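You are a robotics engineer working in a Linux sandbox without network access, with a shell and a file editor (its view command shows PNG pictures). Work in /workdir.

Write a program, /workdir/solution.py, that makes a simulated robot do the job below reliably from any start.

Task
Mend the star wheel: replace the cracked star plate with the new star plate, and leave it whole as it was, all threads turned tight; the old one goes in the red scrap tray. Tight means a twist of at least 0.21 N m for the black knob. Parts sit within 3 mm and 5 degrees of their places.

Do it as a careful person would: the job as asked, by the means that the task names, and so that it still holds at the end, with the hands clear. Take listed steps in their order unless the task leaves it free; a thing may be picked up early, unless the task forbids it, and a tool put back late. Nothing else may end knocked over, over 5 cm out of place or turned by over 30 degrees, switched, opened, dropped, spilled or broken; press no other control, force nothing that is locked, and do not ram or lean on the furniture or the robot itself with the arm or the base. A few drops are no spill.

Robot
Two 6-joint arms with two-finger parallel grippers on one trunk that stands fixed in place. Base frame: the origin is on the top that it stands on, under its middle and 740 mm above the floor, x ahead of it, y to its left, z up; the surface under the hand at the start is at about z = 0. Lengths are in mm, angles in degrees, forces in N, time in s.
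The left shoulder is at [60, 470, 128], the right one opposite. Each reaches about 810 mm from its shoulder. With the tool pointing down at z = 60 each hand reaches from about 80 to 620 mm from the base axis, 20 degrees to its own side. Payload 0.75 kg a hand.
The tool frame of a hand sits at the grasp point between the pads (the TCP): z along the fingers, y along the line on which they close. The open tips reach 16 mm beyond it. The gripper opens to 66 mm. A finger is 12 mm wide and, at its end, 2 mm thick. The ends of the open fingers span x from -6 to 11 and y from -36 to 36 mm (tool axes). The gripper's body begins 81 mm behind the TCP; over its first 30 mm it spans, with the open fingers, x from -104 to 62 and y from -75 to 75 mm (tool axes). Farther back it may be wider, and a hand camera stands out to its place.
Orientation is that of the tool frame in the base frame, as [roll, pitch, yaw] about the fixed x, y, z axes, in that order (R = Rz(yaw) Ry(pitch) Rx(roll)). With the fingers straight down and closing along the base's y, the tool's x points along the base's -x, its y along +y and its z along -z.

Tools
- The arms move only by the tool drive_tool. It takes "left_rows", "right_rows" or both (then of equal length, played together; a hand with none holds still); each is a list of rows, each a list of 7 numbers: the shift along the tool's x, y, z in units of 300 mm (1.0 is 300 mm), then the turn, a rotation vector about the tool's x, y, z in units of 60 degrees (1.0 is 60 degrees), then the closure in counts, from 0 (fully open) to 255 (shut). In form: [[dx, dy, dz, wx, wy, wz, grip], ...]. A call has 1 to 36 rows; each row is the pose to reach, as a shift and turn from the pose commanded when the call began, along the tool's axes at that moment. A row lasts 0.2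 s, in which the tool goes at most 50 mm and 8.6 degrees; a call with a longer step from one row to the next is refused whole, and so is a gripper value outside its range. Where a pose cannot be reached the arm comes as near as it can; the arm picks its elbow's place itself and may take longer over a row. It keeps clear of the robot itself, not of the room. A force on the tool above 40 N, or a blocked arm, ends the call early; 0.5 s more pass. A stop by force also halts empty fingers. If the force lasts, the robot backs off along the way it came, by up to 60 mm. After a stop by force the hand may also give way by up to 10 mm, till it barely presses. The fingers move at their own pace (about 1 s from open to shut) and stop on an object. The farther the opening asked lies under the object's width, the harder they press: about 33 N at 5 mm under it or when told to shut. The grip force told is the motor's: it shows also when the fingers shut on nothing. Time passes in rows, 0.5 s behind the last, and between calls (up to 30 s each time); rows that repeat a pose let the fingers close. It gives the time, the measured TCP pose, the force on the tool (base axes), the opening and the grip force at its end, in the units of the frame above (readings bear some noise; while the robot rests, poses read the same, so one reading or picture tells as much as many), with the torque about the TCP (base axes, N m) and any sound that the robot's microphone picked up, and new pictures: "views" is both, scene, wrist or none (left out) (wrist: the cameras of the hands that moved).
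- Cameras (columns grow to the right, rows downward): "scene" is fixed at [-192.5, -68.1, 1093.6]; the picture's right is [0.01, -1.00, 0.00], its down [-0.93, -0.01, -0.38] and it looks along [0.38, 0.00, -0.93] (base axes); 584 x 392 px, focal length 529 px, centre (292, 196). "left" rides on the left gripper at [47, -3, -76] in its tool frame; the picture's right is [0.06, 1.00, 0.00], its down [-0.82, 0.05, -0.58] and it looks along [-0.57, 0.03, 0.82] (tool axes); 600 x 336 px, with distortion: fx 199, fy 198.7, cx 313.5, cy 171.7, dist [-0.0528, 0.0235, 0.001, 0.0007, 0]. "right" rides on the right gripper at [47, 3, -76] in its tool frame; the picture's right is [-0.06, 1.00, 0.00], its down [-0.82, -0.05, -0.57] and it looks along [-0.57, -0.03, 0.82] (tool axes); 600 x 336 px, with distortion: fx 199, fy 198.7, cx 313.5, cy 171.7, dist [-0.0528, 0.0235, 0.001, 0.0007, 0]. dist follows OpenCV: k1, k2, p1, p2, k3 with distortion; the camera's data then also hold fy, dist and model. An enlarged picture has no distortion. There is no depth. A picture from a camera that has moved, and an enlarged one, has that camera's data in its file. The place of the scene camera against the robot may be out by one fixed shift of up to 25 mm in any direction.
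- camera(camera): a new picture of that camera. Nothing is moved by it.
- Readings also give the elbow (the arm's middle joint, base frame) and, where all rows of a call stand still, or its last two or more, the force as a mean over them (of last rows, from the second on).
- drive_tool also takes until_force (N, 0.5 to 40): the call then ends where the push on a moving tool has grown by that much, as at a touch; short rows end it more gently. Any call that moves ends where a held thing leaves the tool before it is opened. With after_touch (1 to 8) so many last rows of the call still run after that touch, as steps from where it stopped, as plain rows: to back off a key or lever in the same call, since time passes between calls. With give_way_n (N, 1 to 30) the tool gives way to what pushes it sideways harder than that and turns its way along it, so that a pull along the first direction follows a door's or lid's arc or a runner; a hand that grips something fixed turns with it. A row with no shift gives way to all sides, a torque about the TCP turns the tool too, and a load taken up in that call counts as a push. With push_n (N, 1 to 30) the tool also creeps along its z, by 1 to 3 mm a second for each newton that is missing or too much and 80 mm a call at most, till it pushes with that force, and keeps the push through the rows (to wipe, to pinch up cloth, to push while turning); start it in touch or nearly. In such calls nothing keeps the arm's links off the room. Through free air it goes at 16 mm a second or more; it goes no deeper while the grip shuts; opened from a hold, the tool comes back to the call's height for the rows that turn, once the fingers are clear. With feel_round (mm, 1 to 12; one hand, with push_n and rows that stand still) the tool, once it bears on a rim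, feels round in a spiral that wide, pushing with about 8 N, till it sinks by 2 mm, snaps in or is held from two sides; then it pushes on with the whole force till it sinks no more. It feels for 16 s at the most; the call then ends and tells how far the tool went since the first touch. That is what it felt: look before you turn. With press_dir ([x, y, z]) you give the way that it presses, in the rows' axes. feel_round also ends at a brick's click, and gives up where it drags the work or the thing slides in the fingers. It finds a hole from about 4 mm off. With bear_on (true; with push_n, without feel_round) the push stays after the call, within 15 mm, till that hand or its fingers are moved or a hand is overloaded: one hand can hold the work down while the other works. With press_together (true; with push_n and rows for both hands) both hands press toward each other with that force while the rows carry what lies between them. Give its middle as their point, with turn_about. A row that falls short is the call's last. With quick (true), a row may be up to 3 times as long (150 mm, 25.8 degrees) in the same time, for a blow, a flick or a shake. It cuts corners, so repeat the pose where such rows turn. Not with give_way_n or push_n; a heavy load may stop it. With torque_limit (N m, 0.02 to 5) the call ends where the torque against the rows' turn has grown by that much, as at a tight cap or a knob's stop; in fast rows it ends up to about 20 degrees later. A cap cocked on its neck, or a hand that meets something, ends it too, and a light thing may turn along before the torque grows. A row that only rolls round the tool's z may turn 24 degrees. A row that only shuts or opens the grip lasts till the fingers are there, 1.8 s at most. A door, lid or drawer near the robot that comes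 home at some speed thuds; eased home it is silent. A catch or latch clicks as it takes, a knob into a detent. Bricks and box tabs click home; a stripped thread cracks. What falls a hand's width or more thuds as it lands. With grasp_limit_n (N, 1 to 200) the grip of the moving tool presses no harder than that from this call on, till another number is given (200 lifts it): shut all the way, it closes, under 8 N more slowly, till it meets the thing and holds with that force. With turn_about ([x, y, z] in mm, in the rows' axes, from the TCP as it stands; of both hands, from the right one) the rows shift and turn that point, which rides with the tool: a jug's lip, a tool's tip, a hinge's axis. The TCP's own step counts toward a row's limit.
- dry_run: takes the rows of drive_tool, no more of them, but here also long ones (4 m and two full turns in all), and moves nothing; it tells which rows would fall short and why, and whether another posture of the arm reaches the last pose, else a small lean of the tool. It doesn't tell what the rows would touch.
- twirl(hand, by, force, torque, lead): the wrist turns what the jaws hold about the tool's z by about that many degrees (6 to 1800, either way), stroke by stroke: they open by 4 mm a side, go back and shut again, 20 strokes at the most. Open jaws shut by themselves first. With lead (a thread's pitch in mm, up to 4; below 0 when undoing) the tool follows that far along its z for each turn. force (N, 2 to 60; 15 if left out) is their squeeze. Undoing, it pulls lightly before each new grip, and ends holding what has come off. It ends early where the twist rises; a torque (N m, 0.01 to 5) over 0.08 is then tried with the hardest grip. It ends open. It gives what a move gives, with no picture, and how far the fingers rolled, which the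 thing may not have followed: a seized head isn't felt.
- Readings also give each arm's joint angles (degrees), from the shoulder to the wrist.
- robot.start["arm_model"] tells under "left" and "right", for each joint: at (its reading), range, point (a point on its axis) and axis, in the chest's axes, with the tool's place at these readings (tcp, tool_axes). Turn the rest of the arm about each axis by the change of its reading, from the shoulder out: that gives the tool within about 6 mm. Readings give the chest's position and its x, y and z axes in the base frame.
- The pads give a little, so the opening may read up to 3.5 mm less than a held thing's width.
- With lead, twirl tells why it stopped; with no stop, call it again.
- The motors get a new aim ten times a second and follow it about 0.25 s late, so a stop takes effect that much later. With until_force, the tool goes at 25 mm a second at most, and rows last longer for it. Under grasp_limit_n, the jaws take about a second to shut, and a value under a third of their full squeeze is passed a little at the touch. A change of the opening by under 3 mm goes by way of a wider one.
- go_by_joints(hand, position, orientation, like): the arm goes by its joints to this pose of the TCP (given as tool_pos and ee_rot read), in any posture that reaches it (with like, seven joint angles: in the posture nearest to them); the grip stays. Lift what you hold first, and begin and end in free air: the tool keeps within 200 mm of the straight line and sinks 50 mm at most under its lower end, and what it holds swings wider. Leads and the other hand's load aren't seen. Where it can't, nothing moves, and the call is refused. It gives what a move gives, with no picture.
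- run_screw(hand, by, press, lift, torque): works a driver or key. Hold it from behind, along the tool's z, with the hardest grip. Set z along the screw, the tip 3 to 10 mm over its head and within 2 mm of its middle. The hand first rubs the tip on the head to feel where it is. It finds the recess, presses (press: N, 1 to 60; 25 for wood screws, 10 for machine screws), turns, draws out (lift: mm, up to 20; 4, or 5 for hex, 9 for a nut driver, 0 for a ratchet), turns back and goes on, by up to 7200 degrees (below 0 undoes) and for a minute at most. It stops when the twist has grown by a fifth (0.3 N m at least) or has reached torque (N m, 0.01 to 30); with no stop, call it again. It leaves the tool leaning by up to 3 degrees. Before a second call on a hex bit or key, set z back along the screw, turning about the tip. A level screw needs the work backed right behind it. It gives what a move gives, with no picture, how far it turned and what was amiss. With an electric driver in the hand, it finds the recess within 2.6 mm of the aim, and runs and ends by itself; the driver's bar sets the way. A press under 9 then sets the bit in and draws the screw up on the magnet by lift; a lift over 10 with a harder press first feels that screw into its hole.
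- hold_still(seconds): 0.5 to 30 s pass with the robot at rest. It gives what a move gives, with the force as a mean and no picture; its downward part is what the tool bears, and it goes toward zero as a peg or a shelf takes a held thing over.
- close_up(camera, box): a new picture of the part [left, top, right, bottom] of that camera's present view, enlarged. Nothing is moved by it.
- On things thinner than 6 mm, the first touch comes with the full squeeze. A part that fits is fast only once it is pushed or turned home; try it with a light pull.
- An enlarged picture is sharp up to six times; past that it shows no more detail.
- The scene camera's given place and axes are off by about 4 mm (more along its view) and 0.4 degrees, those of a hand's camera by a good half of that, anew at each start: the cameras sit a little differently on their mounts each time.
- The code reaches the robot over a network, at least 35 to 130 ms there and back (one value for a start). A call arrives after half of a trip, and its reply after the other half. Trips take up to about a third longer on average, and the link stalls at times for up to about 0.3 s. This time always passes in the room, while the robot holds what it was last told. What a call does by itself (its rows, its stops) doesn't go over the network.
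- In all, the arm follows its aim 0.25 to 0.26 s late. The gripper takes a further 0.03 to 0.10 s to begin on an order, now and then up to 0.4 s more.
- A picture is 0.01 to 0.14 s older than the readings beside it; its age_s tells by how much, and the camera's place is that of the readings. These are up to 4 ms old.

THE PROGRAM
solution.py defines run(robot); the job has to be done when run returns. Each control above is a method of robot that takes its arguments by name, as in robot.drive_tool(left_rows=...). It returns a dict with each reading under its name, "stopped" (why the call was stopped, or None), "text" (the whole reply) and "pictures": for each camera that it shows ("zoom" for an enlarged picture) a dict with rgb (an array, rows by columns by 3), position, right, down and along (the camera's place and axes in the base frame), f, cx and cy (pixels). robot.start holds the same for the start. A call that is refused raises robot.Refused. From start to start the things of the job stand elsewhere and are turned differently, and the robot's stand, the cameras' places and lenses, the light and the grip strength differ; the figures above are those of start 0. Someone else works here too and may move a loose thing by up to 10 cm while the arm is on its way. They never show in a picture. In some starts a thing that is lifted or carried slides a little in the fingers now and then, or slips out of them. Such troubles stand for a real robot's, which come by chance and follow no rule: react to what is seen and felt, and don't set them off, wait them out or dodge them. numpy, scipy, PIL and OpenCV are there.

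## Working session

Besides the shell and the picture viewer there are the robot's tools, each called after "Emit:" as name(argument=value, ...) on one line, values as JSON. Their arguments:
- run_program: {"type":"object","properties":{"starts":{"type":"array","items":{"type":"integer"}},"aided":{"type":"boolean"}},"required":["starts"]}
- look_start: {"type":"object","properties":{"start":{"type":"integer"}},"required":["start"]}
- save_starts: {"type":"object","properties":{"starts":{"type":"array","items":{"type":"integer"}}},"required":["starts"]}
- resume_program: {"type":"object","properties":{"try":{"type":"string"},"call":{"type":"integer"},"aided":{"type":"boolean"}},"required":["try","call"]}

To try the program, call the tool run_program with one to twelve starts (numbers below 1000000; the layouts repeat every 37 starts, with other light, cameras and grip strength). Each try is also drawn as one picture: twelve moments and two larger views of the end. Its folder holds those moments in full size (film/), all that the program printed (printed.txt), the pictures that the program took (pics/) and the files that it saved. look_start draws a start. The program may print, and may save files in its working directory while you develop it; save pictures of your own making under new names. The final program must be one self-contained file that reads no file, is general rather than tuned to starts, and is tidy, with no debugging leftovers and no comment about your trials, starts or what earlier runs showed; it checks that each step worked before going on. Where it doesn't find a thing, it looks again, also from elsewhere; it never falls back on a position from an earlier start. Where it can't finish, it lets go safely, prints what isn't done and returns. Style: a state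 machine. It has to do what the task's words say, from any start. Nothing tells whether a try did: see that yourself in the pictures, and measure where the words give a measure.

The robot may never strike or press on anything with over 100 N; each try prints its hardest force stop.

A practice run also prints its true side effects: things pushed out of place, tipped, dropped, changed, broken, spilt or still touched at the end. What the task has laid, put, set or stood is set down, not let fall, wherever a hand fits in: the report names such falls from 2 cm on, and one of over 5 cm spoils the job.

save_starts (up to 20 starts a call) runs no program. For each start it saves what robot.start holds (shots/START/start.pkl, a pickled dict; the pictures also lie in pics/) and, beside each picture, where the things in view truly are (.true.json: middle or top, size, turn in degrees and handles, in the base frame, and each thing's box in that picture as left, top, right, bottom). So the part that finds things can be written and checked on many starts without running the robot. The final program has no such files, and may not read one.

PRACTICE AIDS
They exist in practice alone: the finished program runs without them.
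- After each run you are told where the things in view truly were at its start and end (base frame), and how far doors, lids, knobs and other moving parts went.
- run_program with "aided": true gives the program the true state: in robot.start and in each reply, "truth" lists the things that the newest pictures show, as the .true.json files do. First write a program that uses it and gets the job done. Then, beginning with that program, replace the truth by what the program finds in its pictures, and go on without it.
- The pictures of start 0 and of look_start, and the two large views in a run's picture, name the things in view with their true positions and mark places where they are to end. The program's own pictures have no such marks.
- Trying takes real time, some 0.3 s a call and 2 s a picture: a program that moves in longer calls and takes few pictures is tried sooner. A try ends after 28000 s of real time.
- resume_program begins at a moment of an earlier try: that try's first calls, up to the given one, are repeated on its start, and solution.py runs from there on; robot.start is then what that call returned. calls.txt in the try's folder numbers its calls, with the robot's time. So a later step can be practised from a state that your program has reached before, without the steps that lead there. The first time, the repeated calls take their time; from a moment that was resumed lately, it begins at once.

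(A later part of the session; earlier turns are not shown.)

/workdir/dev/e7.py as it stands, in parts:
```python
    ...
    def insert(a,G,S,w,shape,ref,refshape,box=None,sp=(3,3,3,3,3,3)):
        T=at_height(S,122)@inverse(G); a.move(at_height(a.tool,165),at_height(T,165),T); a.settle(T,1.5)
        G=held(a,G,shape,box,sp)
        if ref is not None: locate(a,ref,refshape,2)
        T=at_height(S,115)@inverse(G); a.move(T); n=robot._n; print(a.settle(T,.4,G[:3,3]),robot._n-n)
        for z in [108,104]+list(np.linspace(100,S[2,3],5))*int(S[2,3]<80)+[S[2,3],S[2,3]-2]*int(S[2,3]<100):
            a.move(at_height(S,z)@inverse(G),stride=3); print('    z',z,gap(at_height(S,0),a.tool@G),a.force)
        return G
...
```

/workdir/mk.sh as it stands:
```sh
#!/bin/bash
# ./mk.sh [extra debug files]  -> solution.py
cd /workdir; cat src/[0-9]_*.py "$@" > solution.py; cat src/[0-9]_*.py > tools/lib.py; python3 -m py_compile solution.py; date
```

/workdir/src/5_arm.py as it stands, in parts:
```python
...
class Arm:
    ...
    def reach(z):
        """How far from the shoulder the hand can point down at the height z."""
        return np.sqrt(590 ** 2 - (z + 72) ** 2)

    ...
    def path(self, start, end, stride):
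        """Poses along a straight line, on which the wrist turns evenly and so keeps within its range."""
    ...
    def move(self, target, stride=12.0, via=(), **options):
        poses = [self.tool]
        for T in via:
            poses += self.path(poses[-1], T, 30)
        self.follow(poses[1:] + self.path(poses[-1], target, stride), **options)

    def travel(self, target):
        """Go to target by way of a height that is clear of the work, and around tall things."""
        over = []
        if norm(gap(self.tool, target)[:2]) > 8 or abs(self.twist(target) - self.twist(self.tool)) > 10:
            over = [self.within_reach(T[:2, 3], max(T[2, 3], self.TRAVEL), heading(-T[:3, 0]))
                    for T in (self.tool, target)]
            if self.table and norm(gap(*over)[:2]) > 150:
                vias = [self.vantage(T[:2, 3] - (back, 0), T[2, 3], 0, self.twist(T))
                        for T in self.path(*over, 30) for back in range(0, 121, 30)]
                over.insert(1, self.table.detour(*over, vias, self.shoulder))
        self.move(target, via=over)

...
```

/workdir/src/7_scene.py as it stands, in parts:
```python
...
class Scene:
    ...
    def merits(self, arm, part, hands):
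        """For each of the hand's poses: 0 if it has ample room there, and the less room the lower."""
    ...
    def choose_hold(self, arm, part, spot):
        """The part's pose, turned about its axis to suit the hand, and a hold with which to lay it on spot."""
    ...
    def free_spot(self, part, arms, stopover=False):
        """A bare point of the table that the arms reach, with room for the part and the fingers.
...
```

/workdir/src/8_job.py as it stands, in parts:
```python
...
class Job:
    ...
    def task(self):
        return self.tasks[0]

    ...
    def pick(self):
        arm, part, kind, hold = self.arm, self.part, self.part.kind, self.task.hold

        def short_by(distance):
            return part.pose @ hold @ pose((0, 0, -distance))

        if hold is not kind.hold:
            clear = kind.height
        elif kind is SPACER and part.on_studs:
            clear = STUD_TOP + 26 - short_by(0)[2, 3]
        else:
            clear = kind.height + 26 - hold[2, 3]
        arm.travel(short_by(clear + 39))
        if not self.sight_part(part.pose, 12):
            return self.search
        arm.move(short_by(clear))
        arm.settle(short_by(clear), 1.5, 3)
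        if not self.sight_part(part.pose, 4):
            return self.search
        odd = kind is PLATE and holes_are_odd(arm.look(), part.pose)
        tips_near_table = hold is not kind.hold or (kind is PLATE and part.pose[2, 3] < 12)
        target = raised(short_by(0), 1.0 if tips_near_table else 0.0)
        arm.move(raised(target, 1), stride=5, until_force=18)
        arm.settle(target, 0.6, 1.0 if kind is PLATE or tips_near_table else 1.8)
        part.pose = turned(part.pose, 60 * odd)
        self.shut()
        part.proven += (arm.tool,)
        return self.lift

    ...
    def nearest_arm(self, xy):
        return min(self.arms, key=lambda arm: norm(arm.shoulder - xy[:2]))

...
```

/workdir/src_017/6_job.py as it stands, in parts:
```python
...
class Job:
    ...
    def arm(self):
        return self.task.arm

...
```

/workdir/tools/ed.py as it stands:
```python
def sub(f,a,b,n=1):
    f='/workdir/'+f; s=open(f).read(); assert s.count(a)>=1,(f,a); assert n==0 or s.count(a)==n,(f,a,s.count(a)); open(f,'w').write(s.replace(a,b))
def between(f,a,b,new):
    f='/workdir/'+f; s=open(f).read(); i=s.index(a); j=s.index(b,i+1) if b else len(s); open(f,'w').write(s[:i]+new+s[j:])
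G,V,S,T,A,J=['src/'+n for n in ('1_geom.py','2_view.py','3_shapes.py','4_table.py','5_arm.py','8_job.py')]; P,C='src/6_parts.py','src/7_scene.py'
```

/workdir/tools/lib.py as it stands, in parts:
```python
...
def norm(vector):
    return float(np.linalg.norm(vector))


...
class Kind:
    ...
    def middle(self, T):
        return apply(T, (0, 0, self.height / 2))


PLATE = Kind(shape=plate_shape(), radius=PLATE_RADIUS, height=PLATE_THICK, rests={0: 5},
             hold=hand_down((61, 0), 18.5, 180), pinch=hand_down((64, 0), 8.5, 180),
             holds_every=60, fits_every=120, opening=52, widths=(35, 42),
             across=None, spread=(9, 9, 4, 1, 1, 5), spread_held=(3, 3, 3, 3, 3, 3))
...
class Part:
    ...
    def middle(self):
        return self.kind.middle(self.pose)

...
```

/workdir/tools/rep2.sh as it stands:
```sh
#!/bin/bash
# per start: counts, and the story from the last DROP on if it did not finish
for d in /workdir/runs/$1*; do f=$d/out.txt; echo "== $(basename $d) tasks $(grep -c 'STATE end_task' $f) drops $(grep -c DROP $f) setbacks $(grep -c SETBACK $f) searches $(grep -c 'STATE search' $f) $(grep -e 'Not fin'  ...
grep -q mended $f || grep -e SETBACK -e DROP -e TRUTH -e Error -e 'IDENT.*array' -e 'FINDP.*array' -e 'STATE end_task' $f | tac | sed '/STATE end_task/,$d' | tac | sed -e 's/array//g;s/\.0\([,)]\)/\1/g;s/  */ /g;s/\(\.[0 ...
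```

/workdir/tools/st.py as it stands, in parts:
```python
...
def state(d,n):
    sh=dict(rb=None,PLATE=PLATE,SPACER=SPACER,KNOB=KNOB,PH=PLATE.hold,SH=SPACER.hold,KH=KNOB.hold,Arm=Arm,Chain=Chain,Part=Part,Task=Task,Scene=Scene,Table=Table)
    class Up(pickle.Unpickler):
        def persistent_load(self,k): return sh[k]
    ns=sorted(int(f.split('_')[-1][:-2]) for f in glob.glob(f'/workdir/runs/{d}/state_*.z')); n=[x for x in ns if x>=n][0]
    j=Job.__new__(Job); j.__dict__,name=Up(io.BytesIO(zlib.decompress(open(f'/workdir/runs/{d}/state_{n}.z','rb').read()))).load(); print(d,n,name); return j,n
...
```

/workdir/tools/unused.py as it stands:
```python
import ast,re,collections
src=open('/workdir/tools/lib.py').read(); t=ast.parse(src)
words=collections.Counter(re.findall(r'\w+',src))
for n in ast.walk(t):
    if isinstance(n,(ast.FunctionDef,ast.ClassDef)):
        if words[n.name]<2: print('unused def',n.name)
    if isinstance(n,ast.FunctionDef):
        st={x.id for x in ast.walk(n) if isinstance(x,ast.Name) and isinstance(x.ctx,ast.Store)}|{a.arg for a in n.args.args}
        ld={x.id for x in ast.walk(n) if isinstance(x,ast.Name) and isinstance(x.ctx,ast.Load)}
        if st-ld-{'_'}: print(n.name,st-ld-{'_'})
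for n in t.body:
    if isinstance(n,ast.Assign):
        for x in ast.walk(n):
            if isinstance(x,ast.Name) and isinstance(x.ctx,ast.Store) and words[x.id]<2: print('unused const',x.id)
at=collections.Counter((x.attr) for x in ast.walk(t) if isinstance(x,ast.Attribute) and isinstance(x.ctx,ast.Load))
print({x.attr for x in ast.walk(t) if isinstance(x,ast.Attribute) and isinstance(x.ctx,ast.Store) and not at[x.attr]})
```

Emit:
run_program(starts=[86,92,95,97,111,112,114,118,121,126,130,131], aided=true)

```text
start 86: the program ran to its end; ended at 1959 s after 1334 calls; force stops 0; side effects: none; picture: runs/033_start86/film.png
truly, at the start (base frame, mm): new star plate middle [231.0, 347.0, 29.0], turned -42.0 degrees; blue star plate middle [175.0, 50.0, 97.0], turned -90.0 degrees; black knob middle [211.0, 50.0, 113.0], turned -90.0 degrees; black knob middle [157.0, 81.0, 113.0], turned -90.0 degrees; black knob middle [157.0, 19.0, 113.0], turned -90.0 degrees; cracked star plate middle [175.0, 50.0, 55.0], turned -90.0 degrees; red scrap tray top [205.0, -240.0, 4.0], turned 180.0 degrees; star wheel leaflet middle [485.0, 161.0, 133.0], turned -84.0 degrees; red scrap tray middle [205.0, -240.0, 14.0], turned -90.0 degrees; plate stand middle [231.0, 347.0, 12.0], turned -62.0 degrees
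truly, at the end (base frame, mm): new star plate middle [174.0, 50.0, 55.0], turned -90.0 degrees; blue star plate middle [175.0, 51.0, 97.0], turned -90.0 degrees; black knob middle [211.0, 50.0, 113.0], turned -59.0 degrees; black knob middle [157.0, 81.0, 113.0], turned -9.0 degrees; black knob middle [157.0, 19.0, 113.0], turned 85.0 degrees; cracked star plate middle [209.0, -240.0, 9.0], turned -90.0 degrees; red scrap tray top [205.0, -240.0, 4.0], turned 180.0 degrees; plate stand middle [231.0, 347.0, 12.0], turned -62.0 degrees; paper towel roll middle [535.0, 580.0, 115.0], turned -90.0 degrees; red scrap tray middle [205.0, -240.0, 14.0], turned -90.0 degrees; masking tape middle [535.0, -450.0, 13.0], turned -90.0 degrees; star wheel leaflet middle [485.0, 161.0, 133.0], turned -84.0 degrees

start 92: the program ran to its end; ended at 2051 s after 1422 calls; force stops 0; side effects: none; picture: runs/033_start92/film.png
truly, at the start (base frame, mm): new star plate middle [247.0, 324.0, 29.0], turned -44.0 degrees; blue star plate middle [175.0, 50.0, 97.0], turned -90.0 degrees; black knob middle [211.0, 50.0, 113.0], turned -90.0 degrees; black knob middle [157.0, 81.0, 113.0], turned -90.0 degrees; black knob middle [157.0, 19.0, 113.0], turned -90.0 degrees; cracked star plate middle [175.0, 50.0, 55.0], turned -90.0 degrees; red scrap tray top [205.0, -240.0, 4.0], turned 180.0 degrees; star wheel leaflet middle [503.0, 38.0, 133.0], turned -86.0 degrees; plate stand middle [247.0, 324.0, 12.0], turned -64.0 degrees; red scrap tray middle [205.0, -240.0, 14.0], turned -90.0 degrees
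truly, at the end (base frame, mm): new star plate middle [175.0, 50.0, 55.0], turned -89.0 degrees; blue star plate middle [175.0, 50.0, 97.0], turned -89.0 degrees; black knob middle [211.0, 50.0, 113.0], turned -170.0 degrees; black knob middle [157.0, 81.0, 113.0], turned 83.0 degrees; black knob middle [157.0, 19.0, 113.0], turned 64.0 degrees; cracked star plate middle [211.0, -240.0, 9.0], turned -91.0 degrees; red scrap tray top [205.0, -241.0, 4.0], turned -180.0 degrees; plate stand middle [247.0, 324.0, 12.0], turned -64.0 degrees; paper towel roll middle [535.0, 580.0, 115.0], turned -90.0 degrees; red scrap tray middle [205.0, -241.0, 14.0], turned -90.0 degrees; masking tape middle [535.0, -450.0, 13.0], turned -90.0 degrees

start 95: the program ran to its end; ended at 1535 s after 1065 calls; force stops 0; side effects: none; picture: runs/033_start95/film.png
truly, at the start (base frame, mm): new star plate middle [60.0, 258.0, 29.0], turned -108.0 degrees; blue star plate middle [125.0, 100.0, 97.0], turned -90.0 degrees; black knob middle [161.0, 100.0, 113.0], turned -90.0 degrees; black knob middle [107.0, 131.0, 113.0], turned -90.0 degrees; black knob middle [107.0, 69.0, 113.0], turned -90.0 degrees; cracked star plate middle [125.0, 100.0, 55.0], turned -90.0 degrees; red scrap tray top [155.0, -190.0, 4.0], turned -180.0 degrees; masking tape middle [485.0, -400.0, 13.0], turned -90.0 degrees; paper towel roll middle [485.0, 630.0, 115.0], turned -90.0 degrees; star wheel leaflet middle [428.0, 70.0, 133.0], turned -87.0 degrees; plate stand middle [60.0, 258.0, 12.0], turned -128.0 degrees; parts bin middle [445.0, -770.0, 63.0], turned -90.0 degrees; red scrap tray middle [155.0, -190.0, 14.0], turned -90.0 degrees
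truly, at the end (base frame, mm): new star plate middle [124.0, 100.0, 55.0], turned 150.0 degrees; blue star plate middle [124.0, 100.0, 97.0], turned -90.0 degrees; black knob middle [161.0, 100.0, 113.0], turned -3.0 degrees; black knob middle [107.0, 131.0, 113.0], turned -13.0 degrees; black knob middle [107.0, 69.0, 113.0], turned 159.0 degrees; cracked star plate middle [154.0, -189.0, 9.0], turned -135.0 degrees; red scrap tray top [155.0, -190.0, 4.0], turned 180.0 degrees; paper towel roll middle [485.0, 630.0, 115.0], turned -90.0 degrees; masking tape middle [485.0, -400.0, 13.0], turned -90.0 degrees; plate stand middle [60.0, 259.0, 12.0], turned -128.0 degrees; red scrap tray middle [155.0, -190.0, 14.0], turned -90.0 degrees; parts bin middle [445.0, -770.0, 63.0], turned -90.0 degrees

start 97: the program ran to its end; ended at 1532 s after 1014 calls; force stops 0; side effects: none; picture: runs/033_start97/film.png
truly, at the start (base frame, mm): new star plate middle [190.0, 212.0, 29.0], turned -106.0 degrees; blue star plate middle [175.0, 50.0, 97.0], turned -90.0 degrees; black knob middle [211.0, 50.0, 113.0], turned -90.0 degrees; black knob middle [157.0, 81.0, 113.0], turned -90.0 degrees; black knob middle [157.0, 19.0, 113.0], turned -90.0 degrees; cracked star plate middle [175.0, 50.0, 55.0], turned -90.0 degrees; red scrap tray top [205.0, -240.0, 4.0], turned 180.0 degrees; star wheel leaflet middle [486.0, 126.0, 133.0], turned -85.0 degrees; plate stand middle [190.0, 212.0, 12.0], turned -126.0 degrees; red scrap tray middle [205.0, -240.0, 14.0], turned -90.0 degrees
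truly, at the end (base frame, mm): new star plate middle [175.0, 49.0, 55.0], turned -90.0 degrees; blue star plate middle [175.0, 50.0, 97.0], turned -89.0 degrees; black knob middle [211.0, 50.0, 113.0], turned -29.0 degrees; black knob middle [157.0, 81.0, 113.0], turned 9.0 degrees; black knob middle [157.0, 19.0, 113.0], turned -157.0 degrees; cracked star plate middle [205.0, -235.0, 9.0], turned -91.0 degrees; red scrap tray top [205.0, -240.0, 4.0], turned 180.0 degrees; red scrap tray middle [205.0, -240.0, 14.0], turned -90.0 degrees; masking tape middle [535.0, -450.0, 13.0], turned -90.0 degrees; plate stand middle [190.0, 212.0, 12.0], turned -126.0 degrees; star wheel leaflet middle [486.0, 126.0, 133.0], turned -85.0 degrees

start 111: the program ran to its end; ended at 1900 s after 1376 calls; force stops 0; side effects: none; picture: runs/033_start111/film.png
truly, at the start (base frame, mm): new star plate middle [247.0, 314.0, 29.0], turned -41.0 degrees; blue star plate middle [175.0, 50.0, 97.0], turned -90.0 degrees; black knob middle [211.0, 50.0, 113.0], turned -90.0 degrees; black knob middle [157.0, 81.0, 113.0], turned -90.0 degrees; black knob middle [157.0, 19.0, 113.0], turned -90.0 degrees; cracked star plate middle [175.0, 50.0, 55.0], turned -90.0 degrees; red scrap tray top [205.0, -240.0, 4.0], turned -180.0 degrees; plate stand middle [247.0, 314.0, 12.0], turned -61.0 degrees; star wheel leaflet middle [495.0, 7.0, 133.0], turned -91.0 degrees; masking tape middle [535.0, -450.0, 13.0], turned -90.0 degrees; red scrap tray middle [205.0, -240.0, 14.0], turned -90.0 degrees; paper towel roll middle [535.0, 580.0, 115.0], turned -90.0 degrees
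truly, at the end (base frame, mm): new star plate middle [175.0, 50.0, 55.0], turned -90.0 degrees; blue star plate middle [175.0, 49.0, 97.0], turned -90.0 degrees; black knob middle [211.0, 50.0, 113.0], turned 73.0 degrees; black knob middle [157.0, 81.0, 113.0], turned 5.0 degrees; black knob middle [157.0, 19.0, 113.0], turned -4.0 degrees; cracked star plate middle [208.0, -238.0, 9.0], turned -91.0 degrees; red scrap tray top [205.0, -240.0, 4.0], turned -180.0 degrees; plate stand middle [247.0, 314.0, 12.0], turned -61.0 degrees; paper towel roll middle [535.0, 580.0, 115.0], turned -90.0 degrees; red scrap tray middle [205.0, -240.0, 14.0], turned -90.0 degrees; masking tape middle [535.0, -450.0, 13.0], turned -90.0 degrees

start 112: the program ran to its end; ended at 1446 s after 1062 calls; force stops 0; side effects: none; picture: runs/033_start112/film.png
truly, at the start (base frame, mm): new star plate middle [226.0, 215.0, 29.0], turned -92.0 degrees; blue star plate middle [175.0, 50.0, 97.0], turned -90.0 degrees; black knob middle [211.0, 50.0, 113.0], turned -90.0 degrees; black knob middle [157.0, 81.0, 113.0], turned -90.0 degrees; black knob middle [157.0, 19.0, 113.0], turned -90.0 degrees; cracked star plate middle [175.0, 50.0, 55.0], turned -90.0 degrees; red scrap tray top [205.0, -240.0, 4.0], turned 180.0 degrees; plate stand middle [226.0, 215.0, 12.0], turned -112.0 degrees; star wheel leaflet middle [483.0, 72.0, 133.0], turned -84.0 degrees; red scrap tray middle [205.0, -240.0, 14.0], turned -90.0 degrees; paper towel roll middle [535.0, 580.0, 115.0], turned -90.0 degrees
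truly, at the end (base frame, mm): new star plate middle [175.0, 51.0, 55.0], turned -90.0 degrees; blue star plate middle [175.0, 51.0, 97.0], turned -90.0 degrees; black knob middle [211.0, 50.0, 113.0], turned -29.0 degrees; black knob middle [157.0, 81.0, 113.0], turned -9.0 degrees; black knob middle [157.0, 19.0, 113.0], turned -5.0 degrees; cracked star plate middle [200.0, -241.0, 9.0], turned -89.0 degrees; red scrap tray top [205.0, -240.0, 4.0], turned 180.0 degrees; paper towel roll middle [535.0, 580.0, 115.0], turned -90.0 degrees; red scrap tray middle [205.0, -240.0, 14.0], turned -90.0 degrees; masking tape middle [535.0, -450.0, 13.0], turned -90.0 degrees; plate stand middle [226.0, 215.0, 12.0], turned -112.0 degrees

start 114: the program ran to its end; ended at 3194 s after 2216 calls; force stops 7, the hardest at 64 N; side effects: none; picture: runs/033_start114/film.png
truly, at the start (base frame, mm): new star plate middle [236.0, 200.0, 29.0], turned -107.0 degrees; blue star plate middle [175.0, 50.0, 97.0], turned -90.0 degrees; black knob middle [211.0, 50.0, 113.0], turned -90.0 degrees; black knob middle [157.0, 81.0, 113.0], turned -90.0 degrees; black knob middle [157.0, 19.0, 113.0], turned -90.0 degrees; cracked star plate middle [175.0, 50.0, 55.0], turned -90.0 degrees; red scrap tray top [205.0, -240.0, 4.0], turned -180.0 degrees; plate stand middle [236.0, 200.0, 12.0], turned -127.0 degrees; star wheel leaflet middle [498.0, 138.0, 133.0], turned -93.0 degrees; red scrap tray middle [205.0, -240.0, 14.0], turned -90.0 degrees
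truly, at the end (base frame, mm): new star plate middle [236.0, 201.0, 29.0], turned -107.0 degrees; blue star plate middle [175.0, 50.0, 97.0], turned -89.0 degrees; black knob middle [211.0, 50.0, 113.0], turned -88.0 degrees; black knob middle [160.0, 151.0, 13.0], turned -45.0 degrees; black knob middle [298.0, 489.0, 11.0], turned -46.0 degrees; cracked star plate middle [175.0, 50.0, 55.0], turned -90.0 degrees; red scrap tray top [205.0, -240.0, 4.0], turned -180.0 degrees; paper towel roll middle [540.0, 594.0, 115.0], turned -85.0 degrees; red scrap tray middle [205.0, -240.0, 14.0], turned -90.0 degrees; masking tape middle [535.0, -450.0, 13.0], turned -90.0 degrees; plate stand middle [236.0, 200.0, 12.0], turned -127.0 degrees; star wheel leaflet middle [501.0, 120.0, 133.0], turned -95.0 degrees

start 118: the program ran to its end; ended at 1741 s after 1231 calls; force stops 0; side effects: none; picture: runs/033_start118/film.png
truly, at the start (base frame, mm): new star plate middle [109.0, 277.0, 29.0], turned -83.0 degrees; blue star plate middle [175.0, 50.0, 97.0], turned -90.0 degrees; black knob middle [211.0, 50.0, 113.0], turned -90.0 degrees; black knob middle [157.0, 81.0, 113.0], turned -90.0 degrees; black knob middle [157.0, 19.0, 113.0], turned -90.0 degrees; cracked star plate middle [175.0, 50.0, 55.0], turned -90.0 degrees; red scrap tray top [205.0, -240.0, 4.0], turned 180.0 degrees; star wheel leaflet middle [425.0, 113.0, 133.0], turned -83.0 degrees; red scrap tray middle [205.0, -240.0, 14.0], turned -90.0 degrees; plate stand middle [109.0, 277.0, 12.0], turned -103.0 degrees; paper towel roll middle [535.0, 580.0, 115.0], turned -90.0 degrees
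truly, at the end (base frame, mm): new star plate middle [175.0, 49.0, 55.0], turned 30.0 degrees; blue star plate middle [175.0, 49.0, 97.0], turned -90.0 degrees; black knob middle [211.0, 50.0, 113.0], turned -127.0 degrees; black knob middle [157.0, 81.0, 113.0], turned -28.0 degrees; black knob middle [157.0, 19.0, 113.0], turned 9.0 degrees; cracked star plate middle [207.0, -239.0, 9.0], turned -91.0 degrees; red scrap tray top [205.0, -240.0, 4.0], turned 180.0 degrees; paper towel roll middle [535.0, 580.0, 115.0], turned -90.0 degrees; red scrap tray middle [205.0, -240.0, 14.0], turned -90.0 degrees; plate stand middle [109.0, 277.0, 12.0], turned -103.0 degrees; masking tape middle [535.0, -450.0, 13.0], turned -90.0 degrees; star wheel leaflet middle [430.0, 118.0, 133.0], turned -84.0 degrees

start 121: the program ran to its end; ended at 3421 s after 3442 calls; force stops 0; side effects: none; picture: runs/033_start121/film.png
truly, at the start (base frame, mm): new star plate middle [29.0, 248.0, 29.0], turned -52.0 degrees; blue star plate middle [125.0, 100.0, 97.0], turned -90.0 degrees; black knob middle [161.0, 100.0, 113.0], turned -90.0 degrees; black knob middle [107.0, 131.0, 113.0], turned -90.0 degrees; black knob middle [107.0, 69.0, 113.0], turned -90.0 degrees; cracked star plate middle [125.0, 100.0, 55.0], turned -90.0 degrees; red scrap tray top [155.0, -190.0, 4.0], turned -180.0 degrees; paper towel roll middle [485.0, 630.0, 115.0], turned -90.0 degrees; masking tape middle [485.0, -400.0, 13.0], turned -90.0 degrees; parts bin middle [445.0, -770.0, 63.0], turned -90.0 degrees; red scrap tray middle [155.0, -190.0, 14.0], turned -90.0 degrees
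truly, at the end (base frame, mm): new star plate middle [29.0, 248.0, 29.0], turned -52.0 degrees; blue star plate middle [215.0, 321.0, 5.0], turned 0.0 degrees; spacer middle [161.0, 100.0, 76.0], turned -89.0 degrees; spacer middle [107.0, 131.0, 76.0], turned -90.0 degrees; spacer middle [77.0, 184.0, 9.0], turned 134.0 degrees; black knob middle [247.0, 439.0, 11.0], turned -134.0 degrees; black knob middle [247.0, 492.0, 11.0], turned -104.0 degrees; black knob middle [233.0, 549.0, 11.0], turned 40.0 degrees; cracked star plate middle [125.0, 101.0, 55.0], turned -90.0 degrees; red scrap tray top [155.0, -190.0, 4.0], turned -180.0 degrees; paper towel roll middle [485.0, 630.0, 115.0], turned -90.0 degrees; masking tape middle [485.0, -400.0, 13.0], turned -90.0 degrees; red scrap tray middle [155.0, -190.0, 14.0], turned -90.0 degrees; parts bin middle [445.0, -770.0, 63.0], turned -90.0 degrees; plate stand middle [29.0, 248.0, 12.0], turned -72.0 degrees

start 126: the program ran to its end; ended at 1644 s after 1168 calls; force stops 0; side effects: none; picture: runs/033_start126/film.png
truly, at the start (base frame, mm): new star plate middle [189.0, 272.0, 29.0], turned -96.0 degrees; blue star plate middle [125.0, 100.0, 97.0], turned -90.0 degrees; black knob middle [161.0, 100.0, 113.0], turned -90.0 degrees; black knob middle [107.0, 131.0, 113.0], turned -90.0 degrees; black knob middle [107.0, 69.0, 113.0], turned -90.0 degrees; cracked star plate middle [125.0, 100.0, 55.0], turned -90.0 degrees; red scrap tray top [155.0, -190.0, 4.0], turned -180.0 degrees; plate stand middle [189.0, 272.0, 12.0], turned -116.0 degrees; paper towel roll middle [485.0, 630.0, 115.0], turned -90.0 degrees; masking tape middle [485.0, -400.0, 13.0], turned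 -90.0 degrees; star wheel leaflet middle [447.0, 29.0, 133.0], turned -97.0 degrees; parts bin middle [445.0, -770.0, 63.0], turned -90.0 degrees; red scrap tray middle [155.0, -190.0, 14.0], turned -90.0 degrees
truly, at the end (base frame, mm): new star plate middle [125.0, 100.0, 55.0], turned 150.0 degrees; blue star plate middle [125.0, 99.0, 97.0], turned -90.0 degrees; black knob middle [161.0, 100.0, 113.0], turned 40.0 degrees; black knob middle [107.0, 131.0, 113.0], turned -13.0 degrees; black knob middle [107.0, 69.0, 113.0], turned 140.0 degrees; cracked star plate middle [158.0, -188.0, 9.0], turned -135.0 degrees; red scrap tray top [155.0, -190.0, 4.0], turned -180.0 degrees; paper towel roll middle [485.0, 630.0, 115.0], turned -90.0 degrees; masking tape middle [485.0, -400.0, 13.0], turned -90.0 degrees; plate stand middle [189.0, 272.0, 12.0], turned -116.0 degrees; red scrap tray middle [155.0, -190.0, 14.0], turned -90.0 degrees; parts bin middle [445.0, -770.0, 63.0], turned -90.0 degrees

start 130: the program ran to its end; ended at 1865 s after 1307 calls; force stops 0; side effects: none; picture: runs/033_start130/film.png
truly, at the start (base frame, mm): new star plate middle [226.0, 247.0, 29.0], turned -73.0 degrees; blue star plate middle [175.0, 100.0, 97.0], turned -90.0 degrees; black knob middle [211.0, 100.0, 113.0], turned -90.0 degrees; black knob middle [157.0, 131.0, 113.0], turned -90.0 degrees; black knob middle [157.0, 69.0, 113.0], turned -90.0 degrees; cracked star plate middle [175.0, 100.0, 55.0], turned -90.0 degrees; red scrap tray top [205.0, -190.0, 4.0], turned -180.0 degrees; star wheel leaflet middle [481.0, 204.0, 133.0], turned -97.0 degrees; plate stand middle [226.0, 247.0, 12.0], turned -93.0 degrees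; masking tape middle [535.0, -400.0, 13.0], turned -90.0 degrees; red scrap tray middle [205.0, -190.0, 14.0], turned -90.0 degrees
truly, at the end (base frame, mm): new star plate middle [175.0, 99.0, 55.0], turned -90.0 degrees; blue star plate middle [175.0, 99.0, 97.0], turned 150.0 degrees; black knob middle [211.0, 100.0, 113.0], turned -38.0 degrees; black knob middle [157.0, 131.0, 113.0], turned 4.0 degrees; black knob middle [157.0, 69.0, 113.0], turned -37.0 degrees; cracked star plate middle [204.0, -186.0, 9.0], turned -90.0 degrees; red scrap tray top [205.0, -190.0, 4.0], turned 180.0 degrees; paper towel roll middle [544.0, 634.0, 115.0], turned -84.0 degrees; plate stand middle [225.0, 246.0, 12.0], turned -93.0 degrees; masking tape middle [535.0, -400.0, 13.0], turned -90.0 degrees; star wheel leaflet middle [482.0, 203.0, 133.0], turned -97.0 degrees; red scrap tray middle [205.0, -190.0, 14.0], turned -90.0 degrees; parts bin middle [495.0, -770.0, 63.0], turned -90.0 degrees

start 131: the program ran to its end; ended at 1558 s after 1092 calls; force stops 0; side effects: none; picture: runs/033_start131/film.png
truly, at the start (base frame, mm): new star plate middle [220.0, 221.0, 29.0], turned -104.0 degrees; blue star plate middle [125.0, 100.0, 97.0], turned -90.0 degrees; black knob middle [161.0, 100.0, 113.0], turned -90.0 degrees; black knob middle [107.0, 131.0, 113.0], turned -90.0 degrees; black knob middle [107.0, 69.0, 113.0], turned -90.0 degrees; cracked star plate middle [125.0, 100.0, 55.0], turned -90.0 degrees; red scrap tray top [155.0, -190.0, 4.0], turned -180.0 degrees; plate stand middle [220.0, 221.0, 12.0], turned -124.0 degrees; masking tape middle [485.0, -400.0, 13.0], turned -90.0 degrees; parts bin middle [445.0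, -770.0, 63.0], turned -90.0 degrees; paper towel roll middle [485.0, 630.0, 115.0], turned -90.0 degrees; star wheel leaflet middle [446.0, 39.0, 133.0], turned -85.0 degrees; red scrap tray middle [155.0, -190.0, 14.0], turned -90.0 degrees
truly, at the end (base frame, mm): new star plate middle [124.0, 100.0, 55.0], turned 150.0 degrees; blue star plate middle [125.0, 101.0, 97.0], turned -90.0 degrees; black knob middle [161.0, 100.0, 113.0], turned -2.0 degrees; black knob middle [107.0, 131.0, 113.0], turned -13.0 degrees; black knob middle [107.0, 69.0, 113.0], turned -15.0 degrees; cracked star plate middle [153.0, -187.0, 9.0], turned -74.0 degrees; red scrap tray top [155.0, -190.0, 4.0], turned -180.0 degrees; masking tape middle [485.0, -400.0, 13.0], turned -90.0 degrees; plate stand middle [220.0, 221.0, 12.0], turned -124.0 degrees; red scrap tray middle [155.0, -190.0, 14.0], turned -90.0 degrees; parts bin middle [445.0, -770.0, 63.0], turned -90.0 degrees
```

```bash
cd /workdir && tools/rep2.sh 033 14 150; grep SETBACK runs/033*/out.txt | grep -v 'held thing left' | sed 's/stopped in row [0-9]* (left hand): the force on the tool//;s/runs.033_//' | cut -c1-150
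```

```text
== 033_start111 tasks 17 drops 7 setbacks 9 searches 9 The star wheel is mended, and the cracked plate is in the sc
== 033_start112 tasks 17 drops 3 setbacks 3 searches 3 The star wheel is mended, and the cracked plate is in the sc
== 033_start114 tasks 1 drops 2 setbacks 10 searches 18 Not finished: the knob is nowhere to be seen. Left to do: kn
 DROP knob to the table row 4 of 32
SETBACK 300 the held thing left the tool ['lay', 'set_down', 'travel']
 TRUTH knob {(160, 151, 13): 55} last [181.6 246.0 156.0]
 IDENT 97 [158. 144. 0.] (([160.5, 151.7, 11.3]), 56) 1.2
SETBACK 321  passed its limit at 56 ['pick', 'move', 'follow']
 TRUTH knob {(160, 151, 13): 55} last [157.7 151.1 12.8]
 IDENT 104 [160. 146. 0.] (([160.6, 150.3, 5.5]), 58) 1.2
 TRUTH knob {(160, 151, 13): 55} last [160.6 150.3 5.5]
 IDENT 111 [160. 144. 0.] (([161.0, 151.0, 6.5]), 58) 1.3
 TRUTH knob {(160, 151, 13): 55} last [161.0 151.0 6.5]
 IDENT 118 [160. 144. 0.] (([161.3, 150.8, 6.5]), 58) 1.2
SETBACK 370  passed its limit at 64 ['pick', 'move', 'follow']
 TRUTH knob {(160, 151, 13): 55} last [156.5 151.1 9.6]
 IDENT 125 [160. 148. 0.] (([160.4, 150.3 , 5.8]), 58) 1.7
== 033_start118 tasks 17 drops 6 setbacks 6 searches 6 The star wheel is mended, and the cracked plate is in the sc
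== 033_start121 tasks 4 drops 3 setbacks 4 searches 21 Not finished: the spacer is nowhere to be seen. Left to do: 
 DROP spacer to the table row 2 of 23
SETBACK 449 the held thing left the tool ['lay', 'set_down', 'travel']
 TRUTH spacer {(77, 184, 9): 90} last [190.3 243.7 165.9]
 IDENT 350 [172. 68. 60.] (([163.1, 77.9, 70.2]), 6) 1.0
 TRUTH spacer {(77, 184, 9): 90} last [163.1 77.9 70.2]
 IDENT 388 [160. 72. 60.] (([163.7, 75.6, 72.5 ]), 6) 0.5
 TRUTH spacer {(77, 184, 9): 90} last [163.7 75.6 72.5 ]
 IDENT 416 [160. 72. 60.] (([163.7, 75.7, 72.8 ]), 6) 0.5
 TRUTH spacer {(77, 184, 9): 90} last [163.7 75.7 72.8 ]
 IDENT 528 [ 56. 148. 0.] (([ 50.0, 155.3, 7.0]), 84) 0.9
 TRUTH spacer {(77, 184, 9): 90} last [ 50.0 155.3 7.0]
 IDENT 593 [134. 88. 60.] (([133.4, 75.7, 78.2]), 8) 0.6
 TRUTH spacer {(77, 184, 9): 90} last [133.4 75.7 78.2]
 IDENT 599 [148. 82. 60.] (([149.9, 81.5, 72.3]), 7) 0.6
== 033_start126 tasks 17 drops 6 setbacks 6 searches 6 The star wheel is mended, and the cracked plate is in the sc
== 033_start130 tasks 17 drops 5 setbacks 6 searches 7 The star wheel is mended, and the cracked plate is in the sc
== 033_start131 tasks 17 drops 5 setbacks 6 searches 6 The star wheel is mended, and the cracked plate is in the sc
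== 033_start86 tasks 17 drops 6 setbacks 6 searches 7 The star wheel is mended, and the cracked plate is in the sc
== 033_start92 tasks 17 drops 6 setbacks 7 searches 8 The star wheel is mended, and the cracked plate is in the sc
== 033_start95 tasks 17 drops 3 setbacks 3 searches 3 The star wheel is mended, and the cracked plate is in the sc
== 033_start97 tasks 17 drops 4 setbacks 4 searches 3 The star wheel is mended, and the cracked plate is in the sc
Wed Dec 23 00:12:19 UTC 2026
start111/out.txt:SETBACK 955 the blue plate has slipped out ['lift', 'sight_load']
start111/out.txt:SETBACK 1237 the hand fell short ['pick', 'move', 'follow']
start114/out.txt:SETBACK 149  changed by as much as w ['pick', 'move', 'follow']
start114/out.txt:SETBACK 321  passed its limit at 56  ['pick', 'move', 'follow']
start114/out.txt:SETBACK 370  passed its limit at 64  ['pick', 'move', 'follow']
start114/out.txt:SETBACK 388  passed its limit at 56  ['pick', 'move', 'follow']
start114/out.txt:SETBACK 871  passed its limit at 56 ['pick', 'travel', 'move']
start114/out.txt:SETBACK 1091  passed its limit at 46  ['pick', 'travel', 'move']
start114/out.txt:SETBACK 1578  passed its limit at 47 ['pick', 'travel', 'move']
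start114/out.txt:SETBACK 1776  passed its limit at 40  ['pick', 'move', 'follow']
start121/out.txt:SETBACK 3055 row 25 steps farther than a row can; nothing moved ['pick', 'travel', 'move']
start131/out.txt:SETBACK 535 the new plate has slipped out ['lift', 'sight_load']
start92/out.txt:SETBACK 759  changed by as much as w ['pick', 'move', 'follow']
```

```bash
cd /workdir && show(){ grep -v IDENT runs/033_start$1/out.txt | grep -B$3 "SETBACK $2 " | grep -v '!!' | cut -c1-130; echo; }; show 121 3055 5; show 114 370 6; show 114 871 4; show 111 1237 6; cp -r src src_033
```

```text
STATE check_spot 3051 spacer to the table  
      . 3052 3019.5 l [303.99 378.82 214.59] tw 0 ln 0.8 w 65.3 F [-3.1, 1.1, -1.8] 0.04
STATE take 3053 spacer to the table  
      . 3054 3020.7 l [304.41 378.65 214.73] tw 0 ln 0.8 w 41.2 F [-2.0, 1.7, -1.3] -0.03
STATE pick 3054 spacer to the table  (array([111.37, 107.72,  70.82]), 7, 'hold', 54)
SETBACK 3055 row 25 steps farther than a row can; nothing moved ['pick', 'travel', 'move']

STATE pick 366 knob to the table  (array([161.32, 150.87,   6.54]), 58, 'hold', 54)
      . 367 576.2 l [152.58 147.2  107.81] tw -74 ln 3.6 w 41.8 F [0.6, -1.1, 3.2] 0.02
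      . 368 577.4 l [157.03 148.17  82.33] tw -73 ln 5.2 w 40.4 F [1.2, 8.0, 16.5] 0.1
    seek 120 sight_part knob_shape 0.59 [-4.79  0.15  3.   -0.32  0.51 -0.43] -> [164.41 156.03   3.72] 57.5
      . 370 578.6 l [157.77 148.44  80.31] tw -72 ln 5.0 w 41.4 F [-2.2, 4.2, -1.0] -0.01
SETBACK 370 stopped in row 3 (left hand): the force on the tool passed its limit at 64  ['pick', 'move', 'follow']

      . 870 1280.0 l [382.13 470.24 214.05] tw 0 ln 0.9 w 41.8 F [-2.2, 0.0, -0.7] 0.01
STATE pick 870 knob to the table  (array([120.58,  74.71,  21.7 ]), 89, 'hold', 108)
      . 871 1285.9 l [109.13  76.56 119.56] tw 83 ln 17.6 w 41.8 F [0.7, 6.6, 2.4] -0.05
SETBACK 871 stopped in row 26 (left hand): the force on the tool passed its limit at 56 ['pick', 'travel', 'move']

      . 1234 1682.0 l [313.93 539.01 214.79] tw 0 ln 1.1 w 41.9 F [-0.5, -0.3, 0.1] -0.02
STATE pick 1234 knob to the wheel  (array([210.34, 229.95,  11.32]), 90, 'hold', 54)
      . 1235 1688.4 l [201.7  281.84  62.61] tw 150 ln 34.9 w 41.9 F [0.6, -0.1, 2.1] -0.13
    seek 406 sight_part knob_shape 0.89 [ 0.47 -3.34  2.73 -0.45 -0.06  0.23] -> [212.23 215.7   14.01] 89.8
      . 1237 1689.5 l [201.05 274.34  50.68] tw 152 ln 34.9 w 41.9 F [0.7, 0.2, 3.3] -0.11
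SETBACK 1237 the hand fell short ['pick', 'move', 'follow']
```

```bash
cd /workdir && cat > /tmp/s.py <<'E'
import sys,os,io,contextlib,re; sys.path.insert(0,'/workdir/tools')
from st import *
from multiprocessing import Pool
def work(d):
    txt=open(f'/workdir/runs/{d}/out.txt').read(); out=[]
    for m in re.finditer(r'STATE begin_task (\d+)(.*?)(STATE lift|STATE search|SETBACK[^\n]*)',txt,re.S):
        with contextlib.redirect_stdout(io.StringIO()): j,_=state(d,int(m[1]))
        p=j.part; a=j.task.arm
        if norm(a.shoulder - p.middle[:2]) - p.kind.hold[0, 3] > a.reach(40): a=j.nearest_arm(p.middle)
        direct = a is j.task.arm and (p.standing or p.kind is PLATE)
        sp=p.spot if direct else j.scene.free_spot(p,[j.task.arm,a],True)
        T,h=j.scene.choose_hold(a,p,sp); p.failed=()
        out.append((round(j.scene.merits(a,p,[T@h])[0]),d,m[1],p.name,p.middle.round(),m[3][-70:]))
    return out
if __name__=='__main__':
    with Pool(2) as P: R=sum(P.map(work,sorted(x for x in os.listdir('/workdir/runs') if x.startswith('033')),1),[])
    for r in sorted(R,key=lambda r:r[0]):
        if r[0]<-120 or 'SETB' in r[-1]: print(*r)
E
OMP_NUM_THREADS=1 python3 /tmp/s.py | cut -c1-140
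```

```text
-1604 033_start114 1086 knob [121.  70.  14.] e force on the tool passed its limit at 46  ['pick', 'travel', 'move']
-1503 033_start114 867 knob [121.  75.  22.] he force on the tool passed its limit at 56 ['pick', 'travel', 'move']
-1500 033_start126 516 spacer [109. 130.  70.] STATE lift
-1491 033_start131 391 spacer [111. 130.  64.] STATE lift
-1479 033_start114 1553 knob [118.  79.  58.] STATE search
-1439 033_start126 793 spacer [107.  68.  70.] STATE lift
-1367 033_start112 352 spacer [155.  20.  70.] STATE lift
-1283 033_start114 1335 knob [116.  87.  81.] STATE search
-1271 033_start114 1770 knob [116.  82.  78.] e force on the tool passed its limit at 40  ['pick', 'move', 'follow']
-1236 033_start114 587 knob [117.  84.  66.] STATE search
-975 033_start114 1574 knob [221. 133.  13.] he force on the tool passed its limit at 47 ['pick', 'travel', 'move']
-940 033_start114 382 knob [160. 150.   6.] e force on the tool passed its limit at 56  ['pick', 'move', 'follow']
-882 033_start114 363 knob [161. 151.   7.] e force on the tool passed its limit at 64  ['pick', 'move', 'follow']
-839 033_start114 887 knob [220. 133.  16.] STATE search
-699 033_start121 1637 spacer [ 51. 156.   6.] STATE search
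-639 033_start121 1232 spacer [ 51. 156.   7.] STATE search
-628 033_start114 314 knob [161. 152.  11.] e force on the tool passed its limit at 56  ['pick', 'move', 'follow']
-613 033_start121 1748 spacer [ 50. 156.   9.] STATE search
-580 033_start114 333 knob [161. 150.   6.] STATE search
-566 033_start114 348 knob [161. 151.   7.] STATE search
-516 033_start121 909 spacer [ 50. 155.   7.] STATE search
-512 033_start121 1702 spacer [ 49. 154.   7.] STATE search
-300 033_start97 406 spacer [298. 478.  10.] STATE lift
-248 033_start114 140 knob [218. 193.  48.] e force on the tool changed by as much as w ['pick', 'move', 'follow']
-200 033_start111 591 spacer [377. -59.   7.] STATE lift
-198 033_start111 620 spacer [278. -66.   9.] STATE lift
-179 033_start92 748 spacer [256. 170.   6.] e force on the tool changed by as much as w ['pick', 'move', 'follow']
-157 033_start130 647 spacer [357. 528.   5.] STATE lift
-140 033_start114 1948 knob [539. 350.  15.] STATE search
-86 033_start111 1231 knob [210. 230.  11.] SETBACK 1237 the hand fell short ['pick', 'move', 'follow']
```

```bash
cd /workdir && cat > /tmp/e.py <<'E'
import sys; sys.path.insert(0,'/workdir/tools')
from ed import *
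sub(A,'def travel(self, target):','def travel(self, target, **options):')
sub(A,'self.move(target, via=over)','self.move(target, via=over, **options)')
sub(J,'''        arm.travel(short_by(clear + 39))
''','''        guard = {} if hold is kind.hold else {"until_force": 18}
        arm.travel(short_by(clear + 39), **guard)
''')
sub(J,'arm.move(short_by(clear))','arm.move(short_by(clear), **guard)')
E
python3 /tmp/e.py && ./mk.sh dev/dbg2.py dev/drop.py && awk 'length>120' src/* ; python3 tools/unused.py; cat >> dev/drop.py <<'E'

_hook1=hook; NS=[]
def hook(job,name):
    if name=='search':
        NS.append(id(job.task))
        if NS.count(id(job.task))>7 or job.arms[0].robot._n>1900: raise RuntimeError('long')
    _hook1(job,name)
E
./mk.sh dev/dbg2.py dev/drop.py
```

```text
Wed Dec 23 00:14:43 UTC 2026
ring_shape {'eye'}
holes_shape {'eye'}
unused def __str__
set()
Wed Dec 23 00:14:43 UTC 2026
```

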